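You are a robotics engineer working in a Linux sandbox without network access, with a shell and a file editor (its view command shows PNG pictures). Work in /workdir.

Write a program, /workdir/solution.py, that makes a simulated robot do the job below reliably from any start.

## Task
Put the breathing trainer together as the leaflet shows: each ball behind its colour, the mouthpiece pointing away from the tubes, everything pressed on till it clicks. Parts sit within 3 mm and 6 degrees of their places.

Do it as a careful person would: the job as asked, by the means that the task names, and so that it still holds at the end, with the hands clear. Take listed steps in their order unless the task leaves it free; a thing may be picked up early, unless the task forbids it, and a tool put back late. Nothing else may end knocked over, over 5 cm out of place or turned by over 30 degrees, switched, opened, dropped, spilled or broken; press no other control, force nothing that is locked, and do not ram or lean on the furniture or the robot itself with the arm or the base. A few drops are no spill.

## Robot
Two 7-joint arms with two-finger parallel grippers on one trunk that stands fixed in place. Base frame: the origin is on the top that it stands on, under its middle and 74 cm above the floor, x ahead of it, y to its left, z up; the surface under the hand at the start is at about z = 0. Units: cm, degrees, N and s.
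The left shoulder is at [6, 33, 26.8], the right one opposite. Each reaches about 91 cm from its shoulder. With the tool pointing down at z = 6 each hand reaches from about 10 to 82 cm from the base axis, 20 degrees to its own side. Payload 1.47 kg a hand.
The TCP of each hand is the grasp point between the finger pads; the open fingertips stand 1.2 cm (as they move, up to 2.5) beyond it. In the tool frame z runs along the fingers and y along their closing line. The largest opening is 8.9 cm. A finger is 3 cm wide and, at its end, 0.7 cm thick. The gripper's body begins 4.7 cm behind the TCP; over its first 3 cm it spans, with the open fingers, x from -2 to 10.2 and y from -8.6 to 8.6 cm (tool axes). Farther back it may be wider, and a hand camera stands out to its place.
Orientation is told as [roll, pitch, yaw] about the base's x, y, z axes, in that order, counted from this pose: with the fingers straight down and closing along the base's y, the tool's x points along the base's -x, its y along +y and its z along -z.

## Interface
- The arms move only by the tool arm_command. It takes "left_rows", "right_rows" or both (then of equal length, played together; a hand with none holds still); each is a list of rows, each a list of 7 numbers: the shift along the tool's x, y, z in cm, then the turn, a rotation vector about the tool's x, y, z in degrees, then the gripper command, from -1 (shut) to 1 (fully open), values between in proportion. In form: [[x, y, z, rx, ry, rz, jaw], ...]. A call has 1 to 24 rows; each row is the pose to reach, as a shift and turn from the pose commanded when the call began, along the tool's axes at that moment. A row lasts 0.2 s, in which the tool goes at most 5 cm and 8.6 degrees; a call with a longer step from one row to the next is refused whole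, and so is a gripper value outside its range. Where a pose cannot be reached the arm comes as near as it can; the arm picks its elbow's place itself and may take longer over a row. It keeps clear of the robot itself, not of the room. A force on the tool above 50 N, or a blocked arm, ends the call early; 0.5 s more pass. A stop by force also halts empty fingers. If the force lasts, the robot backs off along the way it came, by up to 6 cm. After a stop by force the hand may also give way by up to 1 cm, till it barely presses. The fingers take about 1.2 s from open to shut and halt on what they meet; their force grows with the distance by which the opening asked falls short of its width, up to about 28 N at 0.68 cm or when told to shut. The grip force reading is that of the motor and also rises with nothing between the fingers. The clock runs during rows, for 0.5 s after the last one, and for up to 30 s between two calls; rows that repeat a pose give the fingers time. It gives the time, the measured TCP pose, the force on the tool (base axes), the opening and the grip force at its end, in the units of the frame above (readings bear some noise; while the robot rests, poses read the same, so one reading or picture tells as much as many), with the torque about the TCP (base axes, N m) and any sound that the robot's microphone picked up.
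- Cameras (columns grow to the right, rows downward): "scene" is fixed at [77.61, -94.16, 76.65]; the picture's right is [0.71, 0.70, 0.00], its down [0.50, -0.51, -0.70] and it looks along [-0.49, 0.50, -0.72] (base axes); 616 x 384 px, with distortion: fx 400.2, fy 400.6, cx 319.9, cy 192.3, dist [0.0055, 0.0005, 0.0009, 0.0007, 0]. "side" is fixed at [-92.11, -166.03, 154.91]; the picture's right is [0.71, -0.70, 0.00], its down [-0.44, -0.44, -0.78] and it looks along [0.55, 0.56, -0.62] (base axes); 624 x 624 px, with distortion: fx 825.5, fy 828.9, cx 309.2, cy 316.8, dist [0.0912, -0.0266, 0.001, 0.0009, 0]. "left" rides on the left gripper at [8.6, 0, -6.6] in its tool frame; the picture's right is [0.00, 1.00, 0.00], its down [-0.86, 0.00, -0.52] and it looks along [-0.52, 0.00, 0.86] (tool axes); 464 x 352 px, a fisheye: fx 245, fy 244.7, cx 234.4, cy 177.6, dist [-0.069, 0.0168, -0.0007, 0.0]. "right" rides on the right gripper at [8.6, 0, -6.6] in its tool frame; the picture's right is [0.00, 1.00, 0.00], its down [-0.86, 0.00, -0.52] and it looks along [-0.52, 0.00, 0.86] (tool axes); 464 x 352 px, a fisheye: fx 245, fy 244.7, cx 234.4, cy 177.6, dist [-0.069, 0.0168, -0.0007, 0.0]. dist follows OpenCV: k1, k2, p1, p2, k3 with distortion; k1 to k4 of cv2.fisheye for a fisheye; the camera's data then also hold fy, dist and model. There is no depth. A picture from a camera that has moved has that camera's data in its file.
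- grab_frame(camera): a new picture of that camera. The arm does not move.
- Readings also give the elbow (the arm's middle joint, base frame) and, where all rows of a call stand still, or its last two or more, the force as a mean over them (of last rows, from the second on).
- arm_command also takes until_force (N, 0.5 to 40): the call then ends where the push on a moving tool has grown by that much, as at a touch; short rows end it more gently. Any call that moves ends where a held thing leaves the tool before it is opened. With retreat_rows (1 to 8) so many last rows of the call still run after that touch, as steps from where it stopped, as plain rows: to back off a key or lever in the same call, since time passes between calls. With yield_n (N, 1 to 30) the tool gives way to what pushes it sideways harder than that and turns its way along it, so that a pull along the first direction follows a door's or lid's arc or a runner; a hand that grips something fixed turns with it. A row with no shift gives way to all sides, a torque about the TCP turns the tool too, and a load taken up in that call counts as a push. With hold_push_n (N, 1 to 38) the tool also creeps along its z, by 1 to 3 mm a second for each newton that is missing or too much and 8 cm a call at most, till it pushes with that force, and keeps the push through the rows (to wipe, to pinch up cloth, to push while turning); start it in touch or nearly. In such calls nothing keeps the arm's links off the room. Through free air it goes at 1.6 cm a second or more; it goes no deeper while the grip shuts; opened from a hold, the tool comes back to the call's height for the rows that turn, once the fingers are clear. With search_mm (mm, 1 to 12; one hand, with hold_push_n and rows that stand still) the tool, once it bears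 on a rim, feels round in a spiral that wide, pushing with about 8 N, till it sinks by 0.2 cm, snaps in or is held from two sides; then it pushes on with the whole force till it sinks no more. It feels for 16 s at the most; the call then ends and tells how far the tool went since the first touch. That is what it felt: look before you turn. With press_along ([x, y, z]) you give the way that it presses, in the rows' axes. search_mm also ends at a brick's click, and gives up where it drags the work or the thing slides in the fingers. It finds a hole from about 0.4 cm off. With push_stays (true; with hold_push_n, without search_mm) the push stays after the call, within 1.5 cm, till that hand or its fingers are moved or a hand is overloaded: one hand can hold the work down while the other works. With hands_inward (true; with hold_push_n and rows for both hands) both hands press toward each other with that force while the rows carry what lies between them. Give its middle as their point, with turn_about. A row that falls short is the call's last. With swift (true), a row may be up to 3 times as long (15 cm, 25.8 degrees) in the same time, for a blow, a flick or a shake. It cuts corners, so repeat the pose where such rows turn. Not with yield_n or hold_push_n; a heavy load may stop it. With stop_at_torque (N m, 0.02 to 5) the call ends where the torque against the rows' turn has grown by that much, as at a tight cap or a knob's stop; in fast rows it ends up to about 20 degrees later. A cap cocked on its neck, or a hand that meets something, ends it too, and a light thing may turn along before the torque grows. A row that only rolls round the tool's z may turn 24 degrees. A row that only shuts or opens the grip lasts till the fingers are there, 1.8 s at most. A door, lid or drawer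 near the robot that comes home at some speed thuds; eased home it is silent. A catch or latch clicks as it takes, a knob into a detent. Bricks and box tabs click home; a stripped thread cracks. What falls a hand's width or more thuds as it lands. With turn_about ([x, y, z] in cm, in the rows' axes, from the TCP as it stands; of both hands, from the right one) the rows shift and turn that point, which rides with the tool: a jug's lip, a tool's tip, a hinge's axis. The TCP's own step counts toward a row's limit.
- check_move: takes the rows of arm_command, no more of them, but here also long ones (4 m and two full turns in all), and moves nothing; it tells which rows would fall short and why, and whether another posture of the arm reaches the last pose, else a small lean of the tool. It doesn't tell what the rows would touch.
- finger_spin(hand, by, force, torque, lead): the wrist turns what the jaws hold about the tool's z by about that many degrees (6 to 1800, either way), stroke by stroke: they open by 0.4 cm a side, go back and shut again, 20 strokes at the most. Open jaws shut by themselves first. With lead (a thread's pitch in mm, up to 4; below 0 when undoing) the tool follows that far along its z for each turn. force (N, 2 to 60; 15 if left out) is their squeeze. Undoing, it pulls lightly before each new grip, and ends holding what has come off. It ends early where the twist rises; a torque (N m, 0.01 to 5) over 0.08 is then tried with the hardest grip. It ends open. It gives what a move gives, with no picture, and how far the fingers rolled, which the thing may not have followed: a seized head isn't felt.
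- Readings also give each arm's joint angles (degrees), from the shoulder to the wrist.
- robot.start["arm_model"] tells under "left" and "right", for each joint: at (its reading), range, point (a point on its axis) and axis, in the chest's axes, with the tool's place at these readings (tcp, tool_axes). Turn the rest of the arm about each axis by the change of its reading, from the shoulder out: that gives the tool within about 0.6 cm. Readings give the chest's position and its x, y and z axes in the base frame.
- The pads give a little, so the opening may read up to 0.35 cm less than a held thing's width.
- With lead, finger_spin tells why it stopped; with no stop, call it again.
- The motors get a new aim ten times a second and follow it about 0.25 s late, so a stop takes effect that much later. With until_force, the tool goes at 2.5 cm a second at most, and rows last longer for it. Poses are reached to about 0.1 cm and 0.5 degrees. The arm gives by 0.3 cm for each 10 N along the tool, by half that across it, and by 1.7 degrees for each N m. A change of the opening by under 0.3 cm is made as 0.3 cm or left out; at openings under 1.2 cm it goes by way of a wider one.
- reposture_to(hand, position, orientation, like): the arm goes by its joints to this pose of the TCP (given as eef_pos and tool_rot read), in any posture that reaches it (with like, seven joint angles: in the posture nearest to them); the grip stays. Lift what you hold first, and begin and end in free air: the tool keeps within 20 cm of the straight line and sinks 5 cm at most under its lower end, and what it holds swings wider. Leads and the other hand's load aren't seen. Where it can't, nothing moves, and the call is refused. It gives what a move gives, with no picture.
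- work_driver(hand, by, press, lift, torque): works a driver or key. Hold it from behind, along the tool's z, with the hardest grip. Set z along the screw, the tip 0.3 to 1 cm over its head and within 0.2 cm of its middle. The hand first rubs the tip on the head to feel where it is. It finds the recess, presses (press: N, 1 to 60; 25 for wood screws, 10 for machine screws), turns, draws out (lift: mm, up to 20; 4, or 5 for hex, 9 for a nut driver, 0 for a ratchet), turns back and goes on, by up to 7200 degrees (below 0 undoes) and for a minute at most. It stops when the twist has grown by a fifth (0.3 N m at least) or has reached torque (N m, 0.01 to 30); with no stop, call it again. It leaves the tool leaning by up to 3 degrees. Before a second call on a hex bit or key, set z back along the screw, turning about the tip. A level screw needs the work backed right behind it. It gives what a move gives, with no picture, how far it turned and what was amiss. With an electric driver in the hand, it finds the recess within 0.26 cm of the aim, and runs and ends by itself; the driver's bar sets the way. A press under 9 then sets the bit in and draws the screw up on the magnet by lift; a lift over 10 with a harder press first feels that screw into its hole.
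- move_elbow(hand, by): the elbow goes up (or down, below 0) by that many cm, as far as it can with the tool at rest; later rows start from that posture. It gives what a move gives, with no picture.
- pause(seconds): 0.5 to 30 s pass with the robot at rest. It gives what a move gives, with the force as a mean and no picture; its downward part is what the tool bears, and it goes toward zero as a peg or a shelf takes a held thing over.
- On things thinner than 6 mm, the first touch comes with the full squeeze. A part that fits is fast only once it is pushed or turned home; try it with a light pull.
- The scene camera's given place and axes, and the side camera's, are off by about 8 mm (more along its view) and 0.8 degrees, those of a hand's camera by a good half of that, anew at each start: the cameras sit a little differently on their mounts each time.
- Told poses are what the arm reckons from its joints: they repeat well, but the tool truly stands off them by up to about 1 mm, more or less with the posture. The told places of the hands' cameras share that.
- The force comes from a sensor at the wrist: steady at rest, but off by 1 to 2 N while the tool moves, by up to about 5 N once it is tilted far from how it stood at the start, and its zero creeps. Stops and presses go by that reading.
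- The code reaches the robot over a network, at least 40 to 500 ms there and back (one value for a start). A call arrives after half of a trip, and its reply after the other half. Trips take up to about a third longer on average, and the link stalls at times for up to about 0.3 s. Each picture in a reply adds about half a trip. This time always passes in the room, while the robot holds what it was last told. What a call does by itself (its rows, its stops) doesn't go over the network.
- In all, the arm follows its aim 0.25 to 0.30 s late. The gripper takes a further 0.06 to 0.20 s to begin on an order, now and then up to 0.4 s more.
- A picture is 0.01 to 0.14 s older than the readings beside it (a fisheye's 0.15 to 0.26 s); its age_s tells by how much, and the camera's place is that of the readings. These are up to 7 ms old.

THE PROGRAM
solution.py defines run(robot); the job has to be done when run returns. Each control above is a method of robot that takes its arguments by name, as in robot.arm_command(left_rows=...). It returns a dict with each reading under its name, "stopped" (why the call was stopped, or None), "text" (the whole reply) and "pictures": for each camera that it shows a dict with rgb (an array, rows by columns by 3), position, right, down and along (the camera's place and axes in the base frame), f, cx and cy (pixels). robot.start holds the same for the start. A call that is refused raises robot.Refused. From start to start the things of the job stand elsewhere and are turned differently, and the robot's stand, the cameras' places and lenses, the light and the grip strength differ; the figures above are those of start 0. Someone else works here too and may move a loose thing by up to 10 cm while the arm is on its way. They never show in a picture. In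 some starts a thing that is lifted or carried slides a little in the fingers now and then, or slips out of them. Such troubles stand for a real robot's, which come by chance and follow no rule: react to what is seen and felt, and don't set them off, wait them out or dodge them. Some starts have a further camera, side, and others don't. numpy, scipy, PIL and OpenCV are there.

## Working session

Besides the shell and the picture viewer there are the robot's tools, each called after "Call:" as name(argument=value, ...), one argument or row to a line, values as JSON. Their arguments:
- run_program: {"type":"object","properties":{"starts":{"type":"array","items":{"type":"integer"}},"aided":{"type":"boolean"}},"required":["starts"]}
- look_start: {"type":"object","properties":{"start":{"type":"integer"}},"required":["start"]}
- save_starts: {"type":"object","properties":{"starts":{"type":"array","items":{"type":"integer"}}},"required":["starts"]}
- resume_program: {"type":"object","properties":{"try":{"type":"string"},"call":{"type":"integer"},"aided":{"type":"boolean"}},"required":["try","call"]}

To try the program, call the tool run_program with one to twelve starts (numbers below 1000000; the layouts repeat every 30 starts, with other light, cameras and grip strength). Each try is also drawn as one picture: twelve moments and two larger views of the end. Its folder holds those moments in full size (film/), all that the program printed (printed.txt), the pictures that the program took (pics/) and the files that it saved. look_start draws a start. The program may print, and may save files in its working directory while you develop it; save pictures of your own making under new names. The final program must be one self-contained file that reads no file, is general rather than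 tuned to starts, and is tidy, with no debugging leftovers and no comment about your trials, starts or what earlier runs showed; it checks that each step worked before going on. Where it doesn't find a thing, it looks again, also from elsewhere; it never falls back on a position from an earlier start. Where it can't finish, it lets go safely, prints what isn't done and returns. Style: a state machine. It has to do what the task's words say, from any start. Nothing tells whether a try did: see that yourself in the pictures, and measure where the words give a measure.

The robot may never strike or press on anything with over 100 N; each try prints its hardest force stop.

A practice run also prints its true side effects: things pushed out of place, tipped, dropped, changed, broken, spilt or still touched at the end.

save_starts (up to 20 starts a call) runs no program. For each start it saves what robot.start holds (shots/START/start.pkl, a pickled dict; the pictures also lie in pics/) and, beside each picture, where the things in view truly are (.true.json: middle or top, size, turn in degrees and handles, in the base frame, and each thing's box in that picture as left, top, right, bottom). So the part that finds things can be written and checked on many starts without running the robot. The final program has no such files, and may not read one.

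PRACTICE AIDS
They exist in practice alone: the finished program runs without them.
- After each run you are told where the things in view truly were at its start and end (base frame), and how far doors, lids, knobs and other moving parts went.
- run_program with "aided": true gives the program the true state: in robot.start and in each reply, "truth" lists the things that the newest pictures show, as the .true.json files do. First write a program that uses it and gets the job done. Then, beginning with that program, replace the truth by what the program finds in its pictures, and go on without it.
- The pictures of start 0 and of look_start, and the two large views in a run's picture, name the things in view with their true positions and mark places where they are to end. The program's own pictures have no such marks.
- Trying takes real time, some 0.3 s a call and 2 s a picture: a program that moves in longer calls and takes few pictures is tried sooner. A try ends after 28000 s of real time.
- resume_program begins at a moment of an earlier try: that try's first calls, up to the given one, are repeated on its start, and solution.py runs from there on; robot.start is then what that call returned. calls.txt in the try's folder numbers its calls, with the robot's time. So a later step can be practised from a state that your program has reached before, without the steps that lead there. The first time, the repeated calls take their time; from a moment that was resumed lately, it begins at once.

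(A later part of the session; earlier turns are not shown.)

Call:
run_program(
  starts=[275,277,278,279,280,281],
)

```text
start 275: the program ran to its end; ended at 643 s after 421 calls; force stops 0; side effects: none; picture: runs/051_start275/film.png
truly, at the start (base frame, cm): trainer base middle [16.9, -15.5, 6.9], turned 76.0 degrees; red ball middle [11.2, 2.4, 1.7], turned 175.0 degrees; yellow ball middle [12.2, 14.4, 1.7], turned 175.0 degrees; green ball middle [11.7, 8.4, 1.7], turned 175.0 degrees; clear tube middle [20.2, 13.7, 6.4], turned 175.0 degrees; clear tube middle [19.7, 7.7, 6.4], turned 175.0 degrees; clear tube middle [19.1, 1.7, 6.4], turned 175.0 degrees; trainer cover middle [38.4, -10.9, 0.9], turned 78.0 degrees; air filter middle [28.9, -28.1, 1.9], turned -111.0 degrees; mouthpiece middle [11.9, -41.1, 1.2], turned 112.0 degrees; leaflet middle [54.6, -15.5, 13.3], turned -91.0 degrees; blue lead middle [33.5, 24.7, 0.2]; peg drainer middle [15.7, 8.1, 1.0], turned -95.0 degrees; filter holder middle [22.0, -29.0, 0.5], turned -90.0 degrees; blue plug middle [18.7, 22.4, 0.6], turned -90.0 degrees; red lead middle [33.4, 33.7, 0.2]
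truly, at the end (base frame, cm): trainer base middle [17.2, -15.7, 6.9], turned 75.0 degrees; red ball middle [13.7, -19.7, 2.7], turned -171.0 degrees; yellow ball middle [14.6, -16.1, 2.7], turned -141.0 degrees; green ball middle [15.5, -12.5, 2.7], turned -141.0 degrees; clear tube middle [15.6, -12.4, 7.4], turned -89.0 degrees; clear tube middle [14.6, -16.1, 7.4], turned -50.0 degrees; clear tube middle [13.6, -19.8, 7.4], turned 30.0 degrees; trainer cover middle [14.9, -15.1, 13.4], turned 75.0 degrees; air filter middle [21.3, -11.8, 3.5], turned -140.0 degrees; mouthpiece middle [22.3, -12.1, 6.0], turned 75.0 degrees; filter holder middle [22.0, -29.0, 0.5], turned -90.0 degrees; peg drainer middle [15.6, 8.0, 1.0], turned -95.0 degrees; leaflet middle [54.6, -15.5, 13.3], turned -91.0 degrees; blue plug middle [18.7, 22.4, 0.6], turned -90.0 degrees
All steps are made.

start 277: the program ran to its end; ended at 929 s after 589 calls; force stops 0; side effects: breath mouth on the floor; picture: runs/051_start277/film.png
truly, at the start (base frame, cm): trainer base middle [30.0, -4.5, 6.9], turned 179.0 degrees; red ball middle [23.0, 6.0, 1.7], turned 180.0 degrees; yellow ball middle [23.0, 18.0, 1.7], turned 180.0 degrees; green ball middle [23.0, 12.0, 1.7], turned 180.0 degrees; clear tube middle [31.0, 18.0, 6.4], turned 180.0 degrees; clear tube middle [31.0, 12.0, 6.4], turned 180.0 degrees; clear tube middle [31.0, 6.0, 6.4], turned 180.0 degrees; trainer cover middle [38.2, -24.1, 0.9], turned -104.0 degrees; air filter middle [11.5, -7.5, 1.9], turned -80.0 degrees; mouthpiece middle [21.4, -16.3, 1.2], turned 101.0 degrees; leaflet middle [59.3, -19.5, 13.3], turned -92.0 degrees; peg drainer middle [27.0, 12.0, 1.0], turned -90.0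 degrees; blue lead middle [38.5, 29.7, 0.2]; filter holder middle [27.0, -24.0, 0.5], turned -90.0 degrees; blue plug middle [23.7, 27.4, 0.6], turned -90.0 degrees; blue plug middle [23.7, 32.0, 0.6], turned -90.0 degrees
truly, at the end (base frame, cm): trainer base middle [30.2, -4.8, 6.9], turned 180.0 degrees; red ball middle [35.0, -7.2, 2.7], turned -71.0 degrees; yellow ball middle [31.3, -7.2, 2.7], turned 132.0 degrees; green ball middle [27.5, -7.2, 2.7], turned 136.0 degrees; clear tube middle [31.3, -7.2, 7.4], turned 180.0 degrees; clear tube middle [35.1, -7.3, 7.4], turned -150.0 degrees; clear tube middle [27.5, -7.2, 7.4], turned -45.0 degrees; trainer cover middle [30.2, -7.2, 13.4], turned 179.0 degrees; air filter middle [25.4, -1.8, 3.5], turned -5.0 degrees; mouthpiece middle [34.1, -33.3, -72.8], turned 145.0 degrees; blue plug middle [23.7, 27.4, 0.6], turned -90.0 degrees; peg drainer middle [27.0, 12.0, 1.0], turned -90.0 degrees; blue plug middle [23.7, 32.0, 0.6], turned -90.0 degrees; red plug middle [23.7, 36.4, 0.6], turned -90.0 degrees; red plug middle [23.7, 41.0, 0.6], turned -90.0 degrees; blue lead middle [38.5, 29.7, 0.2]
pick: the tube is not where it was
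pick: the cover is not where it was
carry: the part slipped out of the fingers
find: the mouthpiece is nowhere to be seen
find: the mouthpiece is nowhere to be seen
find: the mouthpiece is nowhere to be seen
Not done: mouthpiece

start 278: the program ran to its end; ended at 593 s after 350 calls; force stops 0; side effects: none; picture: runs/051_start278/film.png
truly, at the start (base frame, cm): trainer base middle [23.1, -46.0, 6.9], turned -63.0 degrees; red ball middle [26.9, -26.8, 1.7], turned 171.0 degrees; yellow ball middle [28.8, -15.0, 1.7], turned 171.0 degrees; green ball middle [27.9, -20.9, 1.7], turned 171.0 degrees; clear tube middle [36.7, -16.3, 6.4], turned 171.0 degrees; clear tube middle [35.8, -22.2, 6.4], turned 171.0 degrees; clear tube middle [34.8, -28.1, 6.4], turned 171.0 degrees; trainer cover middle [38.7, -56.2, 0.9], turned -81.0 degrees; air filter middle [17.5, -65.2, 1.9], turned -111.0 degrees; mouthpiece middle [24.5, -70.4, 1.2], turned -117.0 degrees; blue lead middle [38.5, -5.3, 0.2]; red lead middle [38.4, 3.7, 0.2]; lead chart middle [59.1, 21.0, 8.9], turned -90.0 degrees; blue plug middle [23.7, -3.0, 0.6], turned -90.0 degrees; red plug middle [23.7, 1.4, 0.6], turned -90.0 degrees; blue plug middle [23.7, -7.6, 0.6], turned -90.0 degrees
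truly, at the end (base frame, cm): trainer base middle [23.0, -46.1, 6.9], turned -63.0 degrees; red ball middle [22.8, -40.6, 2.7], turned 95.0 degrees; yellow ball middle [24.6, -43.9, 2.7], turned -167.0 degrees; green ball middle [26.3, -47.3, 2.7], turned 95.0 degrees; clear tube middle [26.3, -47.4, 7.4], turned 87.0 degrees; clear tube middle [24.6, -44.0, 7.4], turned -168.0 degrees; clear tube middle [22.9, -40.6, 7.4], turned 178.0 degrees; trainer cover middle [25.1, -45.0, 13.4], turned -62.0 degrees; air filter middle [22.5, -51.7, 3.5], turned 112.0 degrees; mouthpiece middle [21.5, -52.2, 6.0], turned -64.0 degrees; filter holder middle [27.0, -59.0, 0.5], turned -90.0 degrees; leaflet middle [55.2, -50.9, 13.3], turned -86.0 degrees; peg drainer middle [31.7, -21.6, 1.0], turned -99.0 degrees
All steps are made.

start 279: the program ran to its end; ended at 569 s after 361 calls; force stops 0; side effects: none; picture: runs/051_start279/film.png
truly, at the start (base frame, cm): trainer base middle [22.6, -32.0, 6.9], turned 85.0 degrees; red ball middle [16.5, -17.9, 1.7], turned -159.0 degrees; yellow ball middle [12.2, -6.7, 1.7], turned -159.0 degrees; green ball middle [14.7, -15.4, 1.7], turned -11.0 degrees; clear tube middle [19.7, -3.8, 6.4], turned -159.0 degrees; clear tube middle [21.8, -9.4, 6.4], turned -159.0 degrees; clear tube middle [24.0, -15.1, 6.4], turned -159.0 degrees; trainer cover middle [36.3, -60.6, 0.9], turned -17.0 degrees; air filter middle [33.0, -28.7, 1.9], turned 46.0 degrees; mouthpiece middle [20.1, -60.1, 1.6], turned -52.0 degrees; leaflet middle [53.0, -25.3, 13.3], turned -95.0 degrees; blue lead middle [33.5, 4.7, 0.2]; red lead middle [33.4, 13.7, 0.2]; blue plug middle [18.7, 2.4, 0.6], turned -90.0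 degrees; peg drainer middle [18.1, -10.9, 1.0], turned -69.0 degrees; blue plug middle [18.7, 7.0, 0.6], turned -90.0 degrees
truly, at the end (base frame, cm): trainer base middle [22.6, -31.8, 6.9], turned 84.0 degrees; red ball middle [19.7, -36.4, 2.7], turned -161.0 degrees; yellow ball middle [20.1, -32.7, 2.7], turned -145.0 degrees; green ball middle [20.5, -28.9, 2.7], turned -165.0 degrees; clear tube middle [20.5, -28.9, 7.4], turned -141.0 degrees; clear tube middle [20.1, -32.7, 7.4], turned 159.0 degrees; clear tube middle [19.7, -36.5, 7.4], turned 99.0 degrees; trainer cover middle [20.2, -31.6, 13.4], turned 85.0 degrees; air filter middle [26.0, -27.3, 3.5], turned 10.0 degrees; mouthpiece middle [27.1, -27.4, 6.0], turned 85.0 degrees; filter holder middle [22.0, -49.0, 0.5], turned -90.0 degrees; peg drainer middle [18.1, -10.9, 1.0], turned -69.0 degrees; leaflet middle [53.0, -25.3, 13.3], turned -95.0 degrees; blue plug middle [18.7, 2.4, 0.6], turned -90.0 degrees; blue lead middle [33.5, 4.7, 0.2]; blue plug middle [18.7, 7.0, 0.6], turned -90.0 degrees
pick: the part slipped out of the fingers
All steps are made.

start 280: the program ran to its end; ended at 903 s after 621 calls; force stops 0; side effects: breath mouth on the floor; picture: runs/051_start280/film.png
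truly, at the start (base frame, cm): trainer base middle [36.4, -42.7, 6.9], turned 14.0 degrees; red ball middle [18.7, -28.0, 1.7], turned -175.0 degrees; yellow ball middle [17.8, -16.0, 1.7], turned -175.0 degrees; green ball middle [18.3, -22.0, 1.7], turned -175.0 degrees; clear tube middle [25.8, -15.4, 6.4], turned -175.0 degrees; clear tube middle [26.2, -21.4, 6.4], turned -175.0 degrees; clear tube middle [26.7, -27.4, 6.4], turned -175.0 degrees; trainer cover middle [35.8, -64.9, 0.9], turned -112.0 degrees; air filter middle [21.7, -43.4, 1.9], turned -31.0 degrees; mouthpiece middle [27.2, -65.8, 1.6], turned -77.0 degrees; blue lead middle [38.5, -0.3, 0.2]; red lead middle [38.4, 8.7, 0.2]; blue plug middle [23.7, -2.6, 0.6], turned -90.0 degrees; blue plug middle [23.7, 2.0, 0.6], turned -90.0 degrees; red plug middle [23.7, 6.4, 0.6], turned -90.0 degrees; lead chart middle [59.1, 26.0, 8.9], turned -90.0 degrees
truly, at the end (base frame, cm): trainer base middle [36.5, -42.7, 6.9], turned 14.0 degrees; red ball middle [31.1, -41.6, 2.7], turned 49.0 degrees; yellow ball middle [34.8, -40.7, 2.7], turned 33.0 degrees; green ball middle [38.4, -39.7, 2.7], turned 165.0 degrees; clear tube middle [38.5, -39.7, 7.4], turned 142.0 degrees; clear tube middle [34.8, -40.6, 7.4], turned 104.0 degrees; clear tube middle [31.1, -41.5, 7.4], turned -167.0 degrees; trainer cover middle [35.9, -40.4, 13.4], turned 14.0 degrees; air filter middle [41.8, -44.5, 3.5], turned 12.0 degrees; mouthpiece middle [-47.6, -78.8, -72.5], turned 56.0 degrees; red plug middle [23.7, 11.0, 0.6], turned -90.0 degrees; red plug middle [23.7, 6.4, 0.6], turned -90.0 degrees; blue plug middle [23.7, 2.0, 0.6], turned -90.0 degrees; pad board middle [30.5, 26.0, 1.4], turned -90.0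 degrees; blue plug middle [23.7, -2.6, 0.6], turned -90.0 degrees; red lead middle [38.4, 8.7, 0.2]
pick: the part slipped out of the fingers
pick: the part slipped out of the fingers
find: the mouthpiece is nowhere to be seen
find: the mouthpiece is nowhere to be seen
find: the mouthpiece is nowhere to be seen
Not done: mouthpiece

start 281: the program ran to its end; ended at 658 s after 396 calls; force stops 0; side effects: none; picture: runs/051_start281/film.png
truly, at the start (base frame, cm): trainer base middle [26.7, -46.2, 6.9], turned -6.0 degrees; red ball middle [18.6, -33.6, 1.7], turned -172.0 degrees; yellow ball middle [17.0, -21.7, 1.7], turned -172.0 degrees; green ball middle [17.8, -27.6, 1.7], turned -172.0 degrees; clear tube middle [24.9, -20.6, 6.4], turned -172.0 degrees; clear tube middle [25.7, -26.6, 6.4], turned -172.0 degrees; clear tube middle [26.5, -32.5, 6.4], turned -172.0 degrees; trainer cover middle [40.5, -73.6, 0.9], turned 104.0 degrees; air filter middle [12.1, -54.1, 1.9], turned 40.0 degrees; mouthpiece middle [26.3, -72.4, 1.2], turned 36.0 degrees; red lead middle [38.4, -1.3, 0.2]; blue lead middle [38.5, -10.3, 0.2]; red plug middle [23.7, -3.6, 0.6], turned -90.0 degrees; red plug middle [23.7, 1.0, 0.6], turned -90.0 degrees; blue plug middle [23.7, -8.0, 0.6], turned -90.0 degrees; blue plug middle [23.7, -12.6, 0.6], turned -90.0 degrees
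truly, at the end (base frame, cm): trainer base middle [26.6, -46.1, 6.9], turned -6.0 degrees; red ball middle [21.9, -43.1, 2.7], turned 24.0 degrees; yellow ball middle [25.7, -43.5, 2.7], turned -143.0 degrees; green ball middle [29.6, -43.9, 2.7], turned 139.0 degrees; clear tube middle [29.5, -43.9, 7.4], turned -156.0 degrees; clear tube middle [25.8, -43.6, 7.4], turned -171.0 degrees; clear tube middle [22.0, -43.2, 7.4], turned 159.0 degrees; trainer cover middle [26.9, -43.7, 13.4], turned -6.0 degrees; air filter middle [31.1, -49.5, 3.5], turned 5.0 degrees; mouthpiece middle [31.0, -50.6, 6.0], turned -5.0 degrees; filter holder middle [27.0, -64.0, 0.5], turned -90.0 degrees; peg drainer middle [21.7, -27.1, 1.0], turned -82.0 degrees; leaflet middle [58.4, -46.6, 13.3], turned -90.0 degrees; blue plug middle [23.7, -12.6, 0.6], turned -90.0 degrees
pick: the cover is not where it was
All steps are made.
```

```bash
cd /workdir; grep -n "mouthpiece\|slipped" runs/051_start277/log.txt | head -20 | cut -c1-220; echo; grep -n "mouthpiece\|slipped" runs/051_start280/log.txt | head -30 | cut -c1-220; cat /tmp/c.py; cat /tmp/v.py
```

```text
10:   spot mouthpiece 6 views [0.95 0.94 0.64 0.62 0.41]  ['at [21.37 -16.54 1.26]']
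198:   spot mouthpiece 3 views [0.90 0.89 0.48 0.37 0.34]  ['at [21.40 -16.55 1.31]']
199:   study mouthpiece True 3 views [0.91 0.91 0.90 0.90 0.90]  at [21.40 -16.55 1.32]
201:   plan ('mouthpiece', False, 'lean 0>2 cost 19.9', '[22.51 -18.06 1.48]', '[33.00 -21.68 1.38]')
203:   track mouthpiece True 0.90/59 at [21.36 -16.57 1.32]
204:   track mouthpiece True 0.99/109 0.95/166 0.94/167 at [21.41 -16.59 1.32]
209:   !! Trouble the part slipped out of the fingers | call 338 tool [33.63 -23.32 19.07] gap 1.56 stopped (right hand): the held thing left the tool; the commanded pose is now the measured one [-0.4, 0.3, 0.5]
213:   spot mouthpiece 2 views [0.13 0.11 0.09 0.03 0.00]  []
214:   spot mouthpiece 2 views [0.13 0.11 0.06 0.00 0.00]  []
215:   spot mouthpiece 6 views [1.00 1.00 0.99 0.83 0.09]  []
216:   spot mouthpiece 1 views [0.04 0.03 0.02 0.02 0.00]  []
217:   spot mouthpiece 1 views [0.00 0.00 0.00 0.00 0.00]  []
218:   spot mouthpiece 1 views [0.99 0.99 0.13 0.08 0.06]  []
219:   spot mouthpiece 1 views [0.23 0.20 0.17 0.16 0.14]  []
220:   spot mouthpiece 1 views [1.00 0.99 0.00 0.00 0.00]  []
221:   spot mouthpiece 1 views [0.29 0.25 0.23 0.19 0.19]  []
222:   spot mouthpiece 1 views [0.05 0.00 0.00 0.00 0.00]  []
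223:   spot mouthpiece 1 views [0.88 0.08 0.03 0.02 0.00]  []
224:   spot mouthpiece 1 views [0.43 0.32 0.30 0.23 0.15]  []
225:   spot mouthpiece 1 views [0.99 0.03 0.02 0.00 0.00]  []

10:   spot mouthpiece 6 views [0.82 0.82 0.57 0.55 0.55]  ['at [27.38 -65.87 1.55]']
169:   plan ('mouthpiece', True, 'lean 11>11 cost 2.2', '[28.41 -65.63 0.00]', '[41.97 -44.48 4.40]')
171:   track mouthpiece True 0.84/67 at [27.39 -65.92 1.55]
172:   track mouthpiece True 0.83/109 0.85/176 0.84/176 at [27.34 -65.93 1.55]
175:   !! Trouble the part slipped out of the fingers | call 289 tool [28.04 -65.69 18.90] gap 0.0 stopped in row 8 (right hand): the held thing left the tool; the commanded pose is now the measured one [-0.8, -0.2, 0.3]
180:   inseat mouthpiece False 0.07/69 [0.16 -0.18 -0.19 0.60 -0.14 4.72] at [42.48 -45.65 5.75]
182:   inseat mouthpiece False 0.03/72 [0.03 -0.09 -0.11 0.34 -0.02 1.06] at [42.27 -45.61 5.84]
188:   spot mouthpiece 2 views [0.94 0.94 0.67 0.60 0.37]  ['at [16.49 -70.98 1.26]']
191:   spot mouthpiece 3 views [0.89 0.89 0.45 0.42 0.34]  ['at [16.50 -71.01 1.25]']
192:   study mouthpiece True 3 views [0.90 0.90 0.90 0.89 0.89]  at [16.50 -71.00 1.25]
194:   plan ('mouthpiece', False, 'lean 58>36 cost 13.4', '[16.08 -72.82 1.39]', '[18.00 -60.00 0.00]')
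196:   track mouthpiece True 0.97/51 at [16.49 -70.99 1.25]
197:   track mouthpiece True 0.94/93 0.96/145 0.96/145 at [16.42 -71.00 1.32]
200:   !! Trouble the part slipped out of the fingers | call 330 tool [17.81 -69.94 17.93] gap 1.87 stopped in row 9 (right hand): the held thing left the tool; the commanded pose is now the measured one [3.3, 0.4, 1.7]
204:   spot mouthpiece 2 views [0.09 0.08 0.08 0.07 0.06]  []
205:   spot mouthpiece 2 views [0.17 0.15 0.12 0.12 0.11]  []
206:   spot mouthpiece 6 views [0.99 0.98 0.95 0.90 0.19]  []
207:   spot mouthpiece 1 views [0.12 0.10 0.09 0.09 0.08]  []
208:   spot mouthpiece 1 views [0.13 0.12 0.11 0.10 0.10]  []
209:   spot mouthpiece 1 views [0.03 0.02 0.00 0.00 0.00]  []
210:   spot mouthpiece 1 views [0.22 0.17 0.15 0.15 0.13]  []
211:   spot mouthpiece 1 views [0.15 0.11 0.09 0.07 0.06]  []
212:   spot mouthpiece 1 views [0.98 0.97 0.09 0.00 0.00]  []
213:   spot mouthpiece 1 views [0.00 0.00 0.00 0.00 0.00]  []
214:   spot mouthpiece 1 views [0.07 0.06 0.04 0.02 0.02]  []
215:   spot mouthpiece 1 views [0.95 0.95 0.00 0.00 0.00]  []
216:   spot mouthpiece 1 views [0.98 0.03 0.03 0.02 0.00]  []
217:   spot mouthpiece 1 views [0.06 0.05 0.03 0.02 0.00]  []
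218:   spot mouthpiece 1 views [0.84 0.08 0.05 0.04 0.03]  []
219:   spot mouthpiece 1 views [0.00 0.00 0.00 0.00 0.00]  []
import sys; sys.path.insert(0,'/workdir/dev')
from vis import *
C=calls(sys.argv[1])
for n in range(int(sys.argv[2]),int(sys.argv[3])+1):
    c=C[n]
    if c[0]=='grab_frame': continue
    if isinstance(c[2],str): print(n,c[0],c[2][:150]); continue
    r=c[2]; print(n,c[0],r['right_eef_pos'],r['right_tool_rot'],'gap',r['right_finger_gap'],'F',r['right_ft_force'],r.get('stopped'),re.findall('heard:.*',r['text']))
import sys; sys.path.insert(0,'/workdir/dev')
from vis import *
V=views_of(sys.argv[1]); ns=[n for n in V if int(sys.argv[2])<=n<=int(sys.argv[3])]
ims=[]
for n in ns:
    im=V[n].picture['rgb'].copy(); cv2.putText(im,str(n),(5,20),0,.7,(255,255,0),2); ims.append(im)
mont(ims,3,'/tmp/m.png'); print(ns)
```

```bash
cd /workdir; cat src/e_parts.py; cat src/c_arm.py
```

```text
# ---------------------------------------------------------------- the parts

# A way to lie: the pose on the table, the turn after which it looks the same, the heights of the surfaces
# to look on, and what shows of the part then, if that is not its shape.
Rest = namedtuple("Rest", "pose period floors shape", defaults=((0.0,), None))
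# A way to be held. closing is None for any diameter; sink is how far the fingertips pass the point;
# rolls tells that the part's turn about its own axis matters, and that the pads do not fix it.
Grip = namedtuple("Grip", "point closing width sink rolls", defaults=(False,))
# rests: upright first, then ever harder to get up from; grips: the one that seats the part first;
# least_score: what a fit must reach to be believed; form: "round", "ball" or None;
# entry: how deep the part goes into its seat; force: what it takes to make it click;
# hint: whether a part that bears on its seat's rim must go toward that point (1) or away from it (-1);
# held_shape: what shows of it between the fingers, if that is not its shape.
Kind = namedtuple("Kind", "name shape solids rests least_score grips form entry force hint held_shape",
                  defaults=((), None, 0.0, 0.0, 0, None))

COLOURS = ("red", "yellow", "green")
SOCKETS = ((-4.9, 2.4), (-1.1, 2.4), (2.7, 2.4))
DOTS = ((-4.9, -0.2), (-1.11, -0.2), (2.28, -0.2))
DOT_TOP = 1.67
PORT = (4.8, -3.0)
POST = (5.7, 2.4)
PEG_PLACES = tuple(product((-6.0, 0.0, 6.0), (-4.0, 4.0)))
PLATE_TOP = 1.46
TRAY_TOP = 0.65
FLOORS = np.array([0.0, TRAY_TOP, PLATE_TOP])
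ALONG_X, ALONG_Y, ALONG_Z = np.eye(3)


def drum(*levels):
    """The rings of a round body, from (radius, height) pairs."""
    return [circle(radius, z) for radius, z in levels]


def dome(radius, z, height, angles):
    return [(radius * np.cos(angle), z + height * np.sin(angle)) for angle in np.radians(angles)]


def oval(half_width, half_height, distance):
    """A ring of the mouthpiece's spout."""
    return apply(pose((0, 0, 2.03), rot_vector((82, 0, 0))), circle(1, distance) * (half_width, half_height, 1))


def mouthpiece_shape(channel):
    return [Body(drum((1.22, 0), *dome(1.22, 2.4, 0.69, (0, 20, 40, 60, 80))), channel),
            Body([oval(1.07, 0.54, 0.3), oval(0.95, 0.44, 3.15)], channel),
            Body([oval(1.1, 0.59, 3.15), oval(1.1, 0.59, 3.35)], channel),
            Ring("spot", "shade", oval(0.83, 0.33, 3.35))]


def fallen(kind, *turns, period=360):
    """A kind with more rests: turned over by some rotation vectors, and touching the table."""
    cloud = np.vstack([piece.ends[0] for piece in kind.shape if isinstance(piece, Body)])
    frames = [pose(turn=rot_vector(turn)) @ pose(-kind.shape[0].centre) for turn in turns]
    return kind._replace(rests=kind.rests + [
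        Rest(shifted(frame, -UP * apply(frame, cloud)[:, 2].min()), period) for frame in frames])


BASE = Kind(
    "base",
    [Body([corners((-7.54, 7.54), (-5.34, 5.34), (0.45, PLATE_TOP))], "blue"),
     Body([corners((-0.75, 0.75), (-1.25, 1.25), (PLATE_TOP, 13.03)) + (*POST, 0)], "blue"),
     Body([circle(0.5, z, *POST) for z in (13.0, 13.7)], "blue"),
     Ring("spot", "dark", circle(0.91, 2.7, *PORT)),
     *(Ring("spot", "paint", circle(0.42, DOT_TOP, *dot)) for dot in DOTS)],
    [box(15.2, 10.8, 0, 1.5), box(11.2, 3.6, 0, 2.1, *SOCKETS[1]), cylinder(1.35, 0, 2.7, *PORT),
     box(1.6, 2.7, 0, 13.7, *POST)],
    [Rest(level(), 180)], 0.55, [Grip((*POST, 10.5), ALONG_Y, 2.6, 1.5)])
TRAY = Kind(
    "tray", [Body([corners((-9, 9), (-7, 7), (0, TRAY_TOP))], "white")], [box(18, 14, 0, 0.6)],
    [Rest(level(), 180)], 0.45)
TUBE = fallen(Kind(
    "tube",
    [Body(drum((1.35, 0), (1.35, 11.5)), "tint", clear=True), Ring("line", "ink", circle(1.42, 10.42)),
     Ring("arc", "ink", circle(1.42, 1.08))],
    [cylinder(1.4, 0, 11.5)],
    [Rest(level(), 0, (TRAY_TOP, 0.0), [Ring("line", "ink", circle(1.42, 10.42))])], 0.42,
    [Grip((0, 0, 10.5), None, 2.8, 2.2), *(Grip((0, 0, z), None, 2.8, 0.5) for z in (9.5, 5.75, 2.0))],
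    "round", 0.65, 17, -1,
    [Ring("line", "shade", circle(1.42, 10.42)), Ring("arc", "shade", circle(1.42, 1.08))]),
    (0, 90, 0), period=180)
BALLS = {colour: Kind(
    colour + " ball", [Body(drum(*dome(1.02, 0, 1.02, np.arange(-82.5, 90, 15))), colour)],
    [cylinder(1.05, -1.05, 1.05)], [Rest(level(z=1.05), 0, (TRAY_TOP, 0.0))], 0.6,
    [Grip((0, 0, 0), None, 2.1, 0.5)], "ball") for colour in COLOURS}
COVER = fallen(Kind(
    "cover",
    [Body([corners((-7.07, 7.07), (-1.96, 1.96), (0, 1.8))], "blue"),
     *(Ring("spot", "dark", circle(1.55, 0, x)[::-1]) for x, _ in SOCKETS),
     Ring("spot", "white", circle(0.82, 1.8, POST[0]))],
    [box(14.2, 4, 0, 1.8)], [Rest(level(), 180)], 0.6,
    [Grip((0, 0, 0.9), ALONG_Y, 4.0, 0.6), *(Grip((x, 0, 0.9), ALONG_Y, 4.0, 0.3) for x in (-5.2, 5.2)),
     *(Grip((x, 0, 0.9), ALONG_Z, 1.8, 1.0) for x in (-5.2, 5.2))], None, 0.65, 21),
    *np.outer((90, -90, 180), ALONG_Y), *np.outer((90, -90), ALONG_X), period=180)
FILTER = fallen(Kind(
    "filter",
    [Body(drum((1.86, 1.45), (1.86, 2.72)), "white"), Body(drum((0.87, 0), (0.87, 1.5)), "white"),
     Body(drum((0.74, 2.7), (0.74, 3.85))), Ring("bottom", "band", circle(1.86, 1.8)),
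     Ring("top", "band", circle(1.86, 2.2)), Ring("spot", "dark", circle(0.52, 3.85))],
    [cylinder(1.9, 1.3, 2.6), cylinder(0.86, 0, 3.85)], [Rest(level(), 0)], 0.5,
    [Grip((0, 0, 1.92), None, 3.8, 1.0)], "round", 1.1, 17, -1),
    *np.outer((55, 126, 180, 90), ALONG_Y))
MOUTHPIECE = fallen(Kind(
    "mouthpiece", mouthpiece_shape("orange"),
    [cylinder(1.25, 0, 3.1), box(2.2, 3.4, 1.5, 3.05, 0, -1.7)], [Rest(level(), 360)], 0.5,
    [Grip((0, 0, 1.5), ALONG_X, 2.5, 1.0, True), Grip((0, -1.05, 2.2), ALONG_Y, 4.6, 0.6),
     Grip((0, 0, 1.5), ALONG_Z, 3.1, 0.6), Grip((0, 0, 1.5), None, 2.5, 0.8)],
    None, 1.0, 12, 1, mouthpiece_shape("warm")),
    (41, 0, 0), *np.outer((94, -94, 148, -148, 180), ALONG_Y))


class Step:
    """A step of the leaflet: a part's seat in the base's frame, and the pose at which it is let go."""

    def __init__(self, name, kind, seat, drop=0.0):
        self.name, self.kind, self.seat, self.release = name, kind, seat, shifted(seat, UP * drop)


def leaflet_steps(colours):
    """The steps in their order, given the colours of the dots in front of the sockets."""
    columns = list(zip(colours, SOCKETS))
    return [
        *(Step(f"tube behind the {colour} dot", TUBE, level(*socket, 1.65)) for colour, socket in columns),
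        *(Step(f"{colour} ball", BALLS[colour], level(*socket, 2.7), 11.5) for colour, socket in columns),
        Step("cover", COVER, level(0, POST[1], 12.5)),
        Step("filter", FILTER, level(*PORT, 1.55)),
        Step("mouthpiece", MOUTHPIECE, level(*PORT, 4.4))]


# ---------------------------------------------------------------- driving the arm

READING_TO_TOOL = np.diag([-1.0, 1.0, -1.0])
# The left arm folds up and turns round to the back, where it leaves the right one the most room.
LEFT_ARM_WAY = (
    {"position": [26.0, 58.0, 42.0], "orientation": [0.0, 0.0, -120.0]},
    {"position": [1.7, 57.0, 46.0], "orientation": [0.0, 0.0, -80.0], "like": [-100, -45, 0, 120, 0, 105, 0]},
    {"position": [-33.0, 47.0, 46.0], "orientation": [0.0, 0.0, -20.0], "like": [-160, -8, 0, 85, 0, 105, 0]})
START_HEIGHT = 38.0
MOST_ROWS = 24
TOUCH = 6.0
GIVE = 0.05


class NoWay(Trouble):
    """The arm cannot get to a posture."""


def tool_pose(reading, hand):
    turn = Rotation.from_euler("xyz", reading[hand + "_tool_rot"], degrees=True).as_matrix()
    return pose(reading[hand + "_eef_pos"], turn @ READING_TO_TOOL)


def straight_rows(step, jaw, pace):
    count = int(max(norm(step[:3]) / pace, norm(step[3:]) / 6)) + 1
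    return [[*map(float, step * (row + 1) / count), jaw] for row in range(count)]


class Arm:
    """The right arm and its latest readings. While it holds a part, every call checks the hold."""

    def __init__(self, robot):
        self.robot = robot
        self.jaw = 1.0
        self.held_width = None
        self.clicked = False
        self.popped = False
        self._note(robot.start)

    def _note(self, reply):
        self.tool = tool_pose(reply, "right")
        self.joints = np.array(reply["right_joint angles"], float)
        self.gap = reply["right_finger_gap"]
        self.force = np.array(reply["right_ft_force"], float)
        self.torque = np.array(reply["right_torque"], float) * 100
        self.clicked |= bool(re.search(r"heard:.*(snap|click)", reply.get("text", "")))
        self.popped |= bool(re.search(r"heard:.*pop", reply.get("text", "")))
        if self.held_width and self.gap < self.held_width - 0.7:
            self.held_width = None
            raise Trouble("the part slipped out of the fingers")
        return not reply.get("stopped")

    def _command(self, rows, **options):
        return self._note(self.robot.arm_command(right_rows=rows, **options))

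    def rise_and_park_left(self):
        for hand in ("left", "right"):
            tool = tool_pose(self.robot.start, hand)
            rise = step_between(tool, shifted(tool, UP * max(START_HEIGHT - tool[2, 3], 0)))
            self._note(self.robot.arm_command(**{hand + "_rows": straight_rows(rise, 1.0, 2.5)}))
        for station in LEFT_ARM_WAY:
            self._note(self.robot.reposture_to(hand="left", **station))

    def glide(self, goal, touch=None, pace=2.0):
        """Goes straight to a pose; False if a touch or a block ended the move."""
        options = {"until_force": touch} if touch else {}
        for _ in range(4):
            rows = straight_rows(step_between(self.tool, goal), self.jaw, pace)
            if not self._command(rows[:MOST_ROWS], **options):
                return False
            if len(rows) <= MOST_ROWS:
                break
        return True

    def reach(self, goal, touch=None, within=0.25, tip=(0, 0, 0)):
        """Goes straight to a pose and makes sure that a point of the tool, its tip, is there."""
        target = apply(goal, tip)
        for _ in range(4):
            if not self.glide(goal, touch):
                raise Trouble("the hand met something on its way")
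            miss, twist = target - apply(self.tool, tip), norm(step_between(self.tool, goal)[3:])
            if twist < 0.9:
                if norm(miss) < within:
                    return
                goal = shifted(self.tool, miss)
        if norm(miss) > within + 0.25 or twist > 2.5:
            raise Trouble("the arm fell short of a pose")

    def land(self, goal):
        """Comes down gently on a pose; a light touch just short of it will do."""
        if self.glide(goal, TOUCH):
            self.reach(goal, TOUCH, within=0.15)
        elif apart(self.tool, goal) < 0.35:
            self.ease_off()
        else:
            raise Trouble("the hand met something on its way down")

    def sink(self, depth, force):
        """Goes slowly straight down till it pushes with a force; False if it met none within the depth."""
        step = step_between(self.tool, shifted(self.tool, -UP * (depth + force * GIVE)))
        pace = max(0.08, norm(step) / (MOST_ROWS - 1))
        return not self._command(straight_rows(step, self.jaw, pace), until_force=force)

    def bear_down(self, depth, tip):
        """Leans lightly on what lies below. Tells where it bears, as a level step from a point of the tool."""
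        floor, free_force, free_torque = self.tool[2, 3] - depth, self.force, self.torque
        self.sink(depth, 2.5)
        for _ in range(8):
            push = self.force[2] - free_force[2]
            if push > TOUCH or self.clicked or self.tool[2, 3] < floor:
                break
            self.glide(shifted(self.tool, -UP * (TOUCH + 2 - push) * GIVE * 0.8))
        force = self.force - free_force
        torque = self.torque - free_torque - np.cross(self.tool[:3, :3] @ tip, force)
        return np.array([-torque[1], torque[0]]) / max(force[2], TOUCH)

    def ease_off(self):
        """Rises till the hand no longer presses."""
        for _ in range(3):
            if self.force[2] > 3:
                self.glide(shifted(self.tool, UP * (self.force[2] - 1) * GIVE * 0.7))

    def swing(self, joints):
        """Goes by the joints to a posture; False if the robot finds no way."""
        tool = link_poses(joints)[7]
        angles = Rotation.from_matrix(tool[:3, :3] @ READING_TO_TOOL).as_euler("xyz", degrees=True)
        try:
            reply = self.robot.reposture_to(hand="right", position=tool[:3, 3].tolist(),
                                            orientation=angles.tolist(), like=joints.tolist())
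        except self.robot.Refused:
            return False
        if not self._note(reply):
            raise Trouble("the arm was stopped in mid-swing")
        return True

    def open_to(self, gap):
        self.held_width = None
        self.jaw = float(min(gap / WIDEST_GAP, 1) * 2 - 1)
        self._command([[0, 0, 0, 0, 0, 0, self.jaw]] * 2)

    def close_on(self, width, excess):
        """Shuts the fingers on a part; if they stay wider by more than the excess, they hold something else."""
        self.jaw = -1.0
        self._command([[0, 0, 0, 0, 0, 0, self.jaw]] * 3)
        if not width - 0.5 < self.gap < width + excess:
            raise Trouble(f"the fingers closed to {self.gap:.1f} cm, not {width:.1f}")
        self.held_width = self.gap

    def wait(self, seconds):
        self._note(self.robot.pause(seconds=seconds))

    def picture(self):
        self.wait(0.5)
        return self.robot.grab_frame(camera="right")["pictures"]["right"]
```

```bash
cd /workdir; sed -n 195,212p runs/051_start277/log.txt | cut -c1-220; python3 /tmp/c.py 051_start277 326 342 | cut -c1-220; echo; sed -n 168,203p runs/051_start280/log.txt | cut -c1-200;  python3 /tmp/c.py 051_start280 282 290 | cut -c1-220; python3 /tmp/c.py 051_start280 322 332 | cut -c1-220
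```

```text
   sink True [0.29 14.60] short [-0.04 0.01 0.01] F [-0.9, -0.2, 1.4] ['heard: snap'] n 311
CHOOSE call 313 t 492.2 cpu 55
VERIFY call 313 t 492.2 cpu 55
   spot mouthpiece 3 views [0.90 0.89 0.48 0.37 0.34]  ['at [21.40 -16.55 1.31]']
   study mouthpiece True 3 views [0.91 0.91 0.90 0.90 0.90]  at [21.40 -16.55 1.32]
CHOOSE call 322 t None cpu 63
   plan ('mouthpiece', False, 'lean 0>2 cost 19.9', '[22.51 -18.06 1.48]', '[33.00 -21.68 1.38]')
PICK call 322 t None cpu 73
   track mouthpiece True 0.90/59 at [21.36 -16.57 1.32]
   track mouthpiece True 0.99/109 0.95/166 0.94/167 at [21.41 -16.59 1.32]
   closed 4.56 27.8 [-0.7, 0.3, 0.3]
   hold0 0.94/98 0.94 bias [-0.12 -0.08 -0.09 0.56 -0.04 0.14] at [21.46 -16.75 1.33]
CARRY call 335 t 545.1 cpu 73
   hold same 0.95 at [21.49 -16.76 17.41] n 337
   !! Trouble the part slipped out of the fingers | call 338 tool [33.63 -23.32 19.07] gap 1.56 stopped (right hand): the held thing left the tool; the commanded pose is now the measured one [-0.4, 0.3, 0.5]
RECOVER call 338 t 550.8 cpu 73
CHOOSE call 339 t 552.2 cpu 73
FIND call 339 t 552.2 cpu 73
327 arm_command [21.35, -15.94, 5.76] [0.0, 0.0, 91.5] gap 6.24 F [-0.2, 0.6, 0.3] None []
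328 pause [21.35, -15.94, 5.77] [0.0, 0.0, 91.5] gap 6.24 F [-0.1, 0.5, 0.3] None []
330 arm_command [21.36, -15.93, 2.93] [0.1, 0.9, 91.5] gap 6.24 F [-0.7, 0.3, 0.4] None []
331 arm_command [21.44, -15.89, 2.99] [-0.3, 0.3, 91.5] gap 6.24 F [-0.8, 0.2, 0.1] None []
332 arm_command [21.42, -15.89, 3.0] [-0.3, 0.3, 91.5] gap 4.56 F [-0.7, 0.3, 0.3] None []
333 pause [21.42, -15.88, 3.0] [-0.3, 0.3, 91.5] gap 4.56 F [-0.6, 0.1, 0.4] None []
335 arm_command [21.47, -15.93, 19.13] [-0.3, 0.3, 91.5] gap 4.6 F [-0.6, 0.2, -0.2] None []
336 pause [21.47, -15.93, 19.09] [-0.3, 0.3, 91.5] gap 4.56 F [-0.6, 0.3, -0.1] None []
338 reposture_to [33.63, -23.32, 19.07] [-0.8, -2.4, -98.2] gap 1.56 F [-0.4, 0.3, 0.5] stopped (right hand): the held thing left the tool; the commanded pose is now the measured one ['heard: thud, thud']
339 arm_command [33.63, -23.31, 19.06] [-0.8, -2.4, -98.0] gap 2.52 F [-0.8, 0.6, 0.5] None ['heard: thud, thud']
340 reposture_to [34.41, -21.73, 22.29] [-0.1, 0.9, 154.0] gap 2.52 F [-0.8, 0.1, 0.5] None []
341 pause [34.4, -21.74, 22.27] [0.0, 0.9, 154.1] gap 2.52 F [-0.9, 0.3, 0.3] None []

CHOOSE call 276 t 398.9 cpu 42
   plan ('mouthpiece', True, 'lean 11>11 cost 2.2', '[28.41 -65.63 0.00]', '[41.97 -44.48 4.40]')
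PICK call 276 t 398.9 cpu 43
   track mouthpiece True 0.84/67 at [27.39 -65.92 1.55]
   track mouthpiece True 0.83/109 0.85/176 0.84/176 at [27.34 -65.93 1.55]
   closed 2.5 27.7 [-1.0, -0.1, 0.6]
   hold0 0.93/115 0.91 bias [-0.02 -0.13 -0.04 -0.06 -1.09 0.80] at [27.30 -65.90 1.57]
   !! Trouble the part slipped out of the fingers | call 289 tool [28.04 -65.69 18.90] gap 0.0 stopped in row 8 (right hand): the held thing left the tool; the commanded pose is now the measured one [
RECOVER call 289 t 419.9 cpu 43
CHOOSE call 289 t 419.9 cpu 43
CHECK call 289 t 419.9 cpu 43
   track base True 0.99/142 0.99/142 at [36.56 -42.74 6.85]
   inseat mouthpiece False 0.07/69 [0.16 -0.18 -0.19 0.60 -0.14 4.72] at [42.48 -45.65 5.75]
   track base True 0.99/144 0.98/145 at [36.57 -42.74 6.85]
   inseat mouthpiece False 0.03/72 [0.03 -0.09 -0.11 0.34 -0.02 1.06] at [42.27 -45.61 5.84]
STUDY_SEAT call 295 t None cpu 44
   track base True 0.99/144 0.99/273 0.99/273 at [36.53 -42.73 6.85]
   stuck 2 views [0.04 0.03 0.03 0.03 0.03]  []
CHOOSE call 301 t None cpu 45
FIND call 301 t None cpu 45
   spot mouthpiece 2 views [0.94 0.94 0.67 0.60 0.37]  ['at [16.49 -70.98 1.26]']
CHOOSE call 307 t None cpu 46
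VERIFY call 307 t None cpu 46
   spot mouthpiece 3 views [0.89 0.89 0.45 0.42 0.34]  ['at [16.50 -71.01 1.25]']
   study mouthpiece True 3 views [0.90 0.90 0.90 0.89 0.89]  at [16.50 -71.00 1.25]
CHOOSE call 316 t None cpu 53
   plan ('mouthpiece', False, 'lean 58>36 cost 13.4', '[16.08 -72.82 1.39]', '[18.00 -60.00 0.00]')
PICK call 316 t None cpu 54
   track mouthpiece True 0.97/51 at [16.49 -70.99 1.25]
   track mouthpiece True 0.94/93 0.96/145 0.96/145 at [16.42 -71.00 1.32]
   closed 4.52 27.5 [3.6, 0.3, 1.9]
   hold0 0.88/91 0.90 bias [0.02 -0.13 -0.02 0.38 -0.42 -0.34] at [16.39 -71.04 1.36]
   !! Trouble the part slipped out of the fingers | call 330 tool [17.81 -69.94 17.93] gap 1.87 stopped in row 9 (right hand): the held thing left the tool; the commanded pose is now the measured one 
RECOVER call 330 t 487.9 cpu 55
CHOOSE call 332 t 490.1 cpu 55
FIND call 332 t 490.1 cpu 55
282 pause [28.1, -65.69, 6.77] [0.0, -10.9, 13.2] gap 4.1 F [-0.8, 0.0, 0.5] None []
284 arm_command [28.15, -65.72, 3.02] [0.1, -10.9, 13.2] gap 4.1 F [-0.9, 0.0, 0.5] None []
285 arm_command [28.13, -65.72, 2.91] [0.1, -11.4, 13.2] gap 4.1 F [-0.9, -0.3, 0.5] None []
286 arm_command [28.04, -65.75, 2.9] [0.1, -11.4, 13.2] gap 2.5 F [-1.0, -0.1, 0.6] None []
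287 pause [28.04, -65.75, 2.9] [0.1, -11.4, 13.2] gap 2.5 F [-1.0, 0.0, 0.5] None []
289 arm_command [28.04, -65.69, 18.9] [-0.1, -11.4, 13.1] gap 0.0 F [-0.8, -0.2, 0.3] stopped in row 8 (right hand): the held thing left the tool; the commanded pose is now the measured one ['heard: thud']
290 reposture_to [41.85, -48.54, 19.76] [0.1, -17.1, 88.9] gap 0.0 F [-1.5, 0.3, -0.2] None []
322 arm_command [17.89, -69.85, 5.9] [-0.1, 57.8, 41.7] gap 6.2 F [3.5, 0.5, 1.7] None []
323 pause [17.87, -69.8, 5.97] [-0.1, 57.8, 41.7] gap 6.2 F [3.5, 0.4, 1.8] None []
325 arm_command [17.79, -69.87, 2.68] [7.7, 57.7, 48.7] gap 6.2 F [3.7, 0.5, 1.7] None []
326 arm_command [17.81, -69.97, 2.82] [7.7, 57.7, 48.6] gap 6.2 F [3.6, 0.4, 2.1] None []
327 arm_command [17.81, -69.92, 2.79] [8.1, 58.0, 49.0] gap 4.52 F [3.6, 0.3, 1.9] None []
328 pause [17.81, -69.92, 2.78] [8.1, 58.0, 49.0] gap 4.52 F [3.6, 0.3, 2.0] None []
330 arm_command [17.81, -69.94, 17.93] [8.0, 57.8, 49.1] gap 1.87 F [3.3, 0.4, 1.7] stopped in row 9 (right hand): the held thing left the tool; the commanded pose is now the measured one []
331 arm_command [17.79, -69.94, 17.91] [8.0, 57.8, 49.0] gap 2.85 F [3.4, 0.4, 1.6] None ['heard: thud']
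332 arm_command [17.76, -69.91, 18.75] [7.9, 57.8, 49.0] gap 2.85 F [3.3, 0.6, 1.6] None []
```

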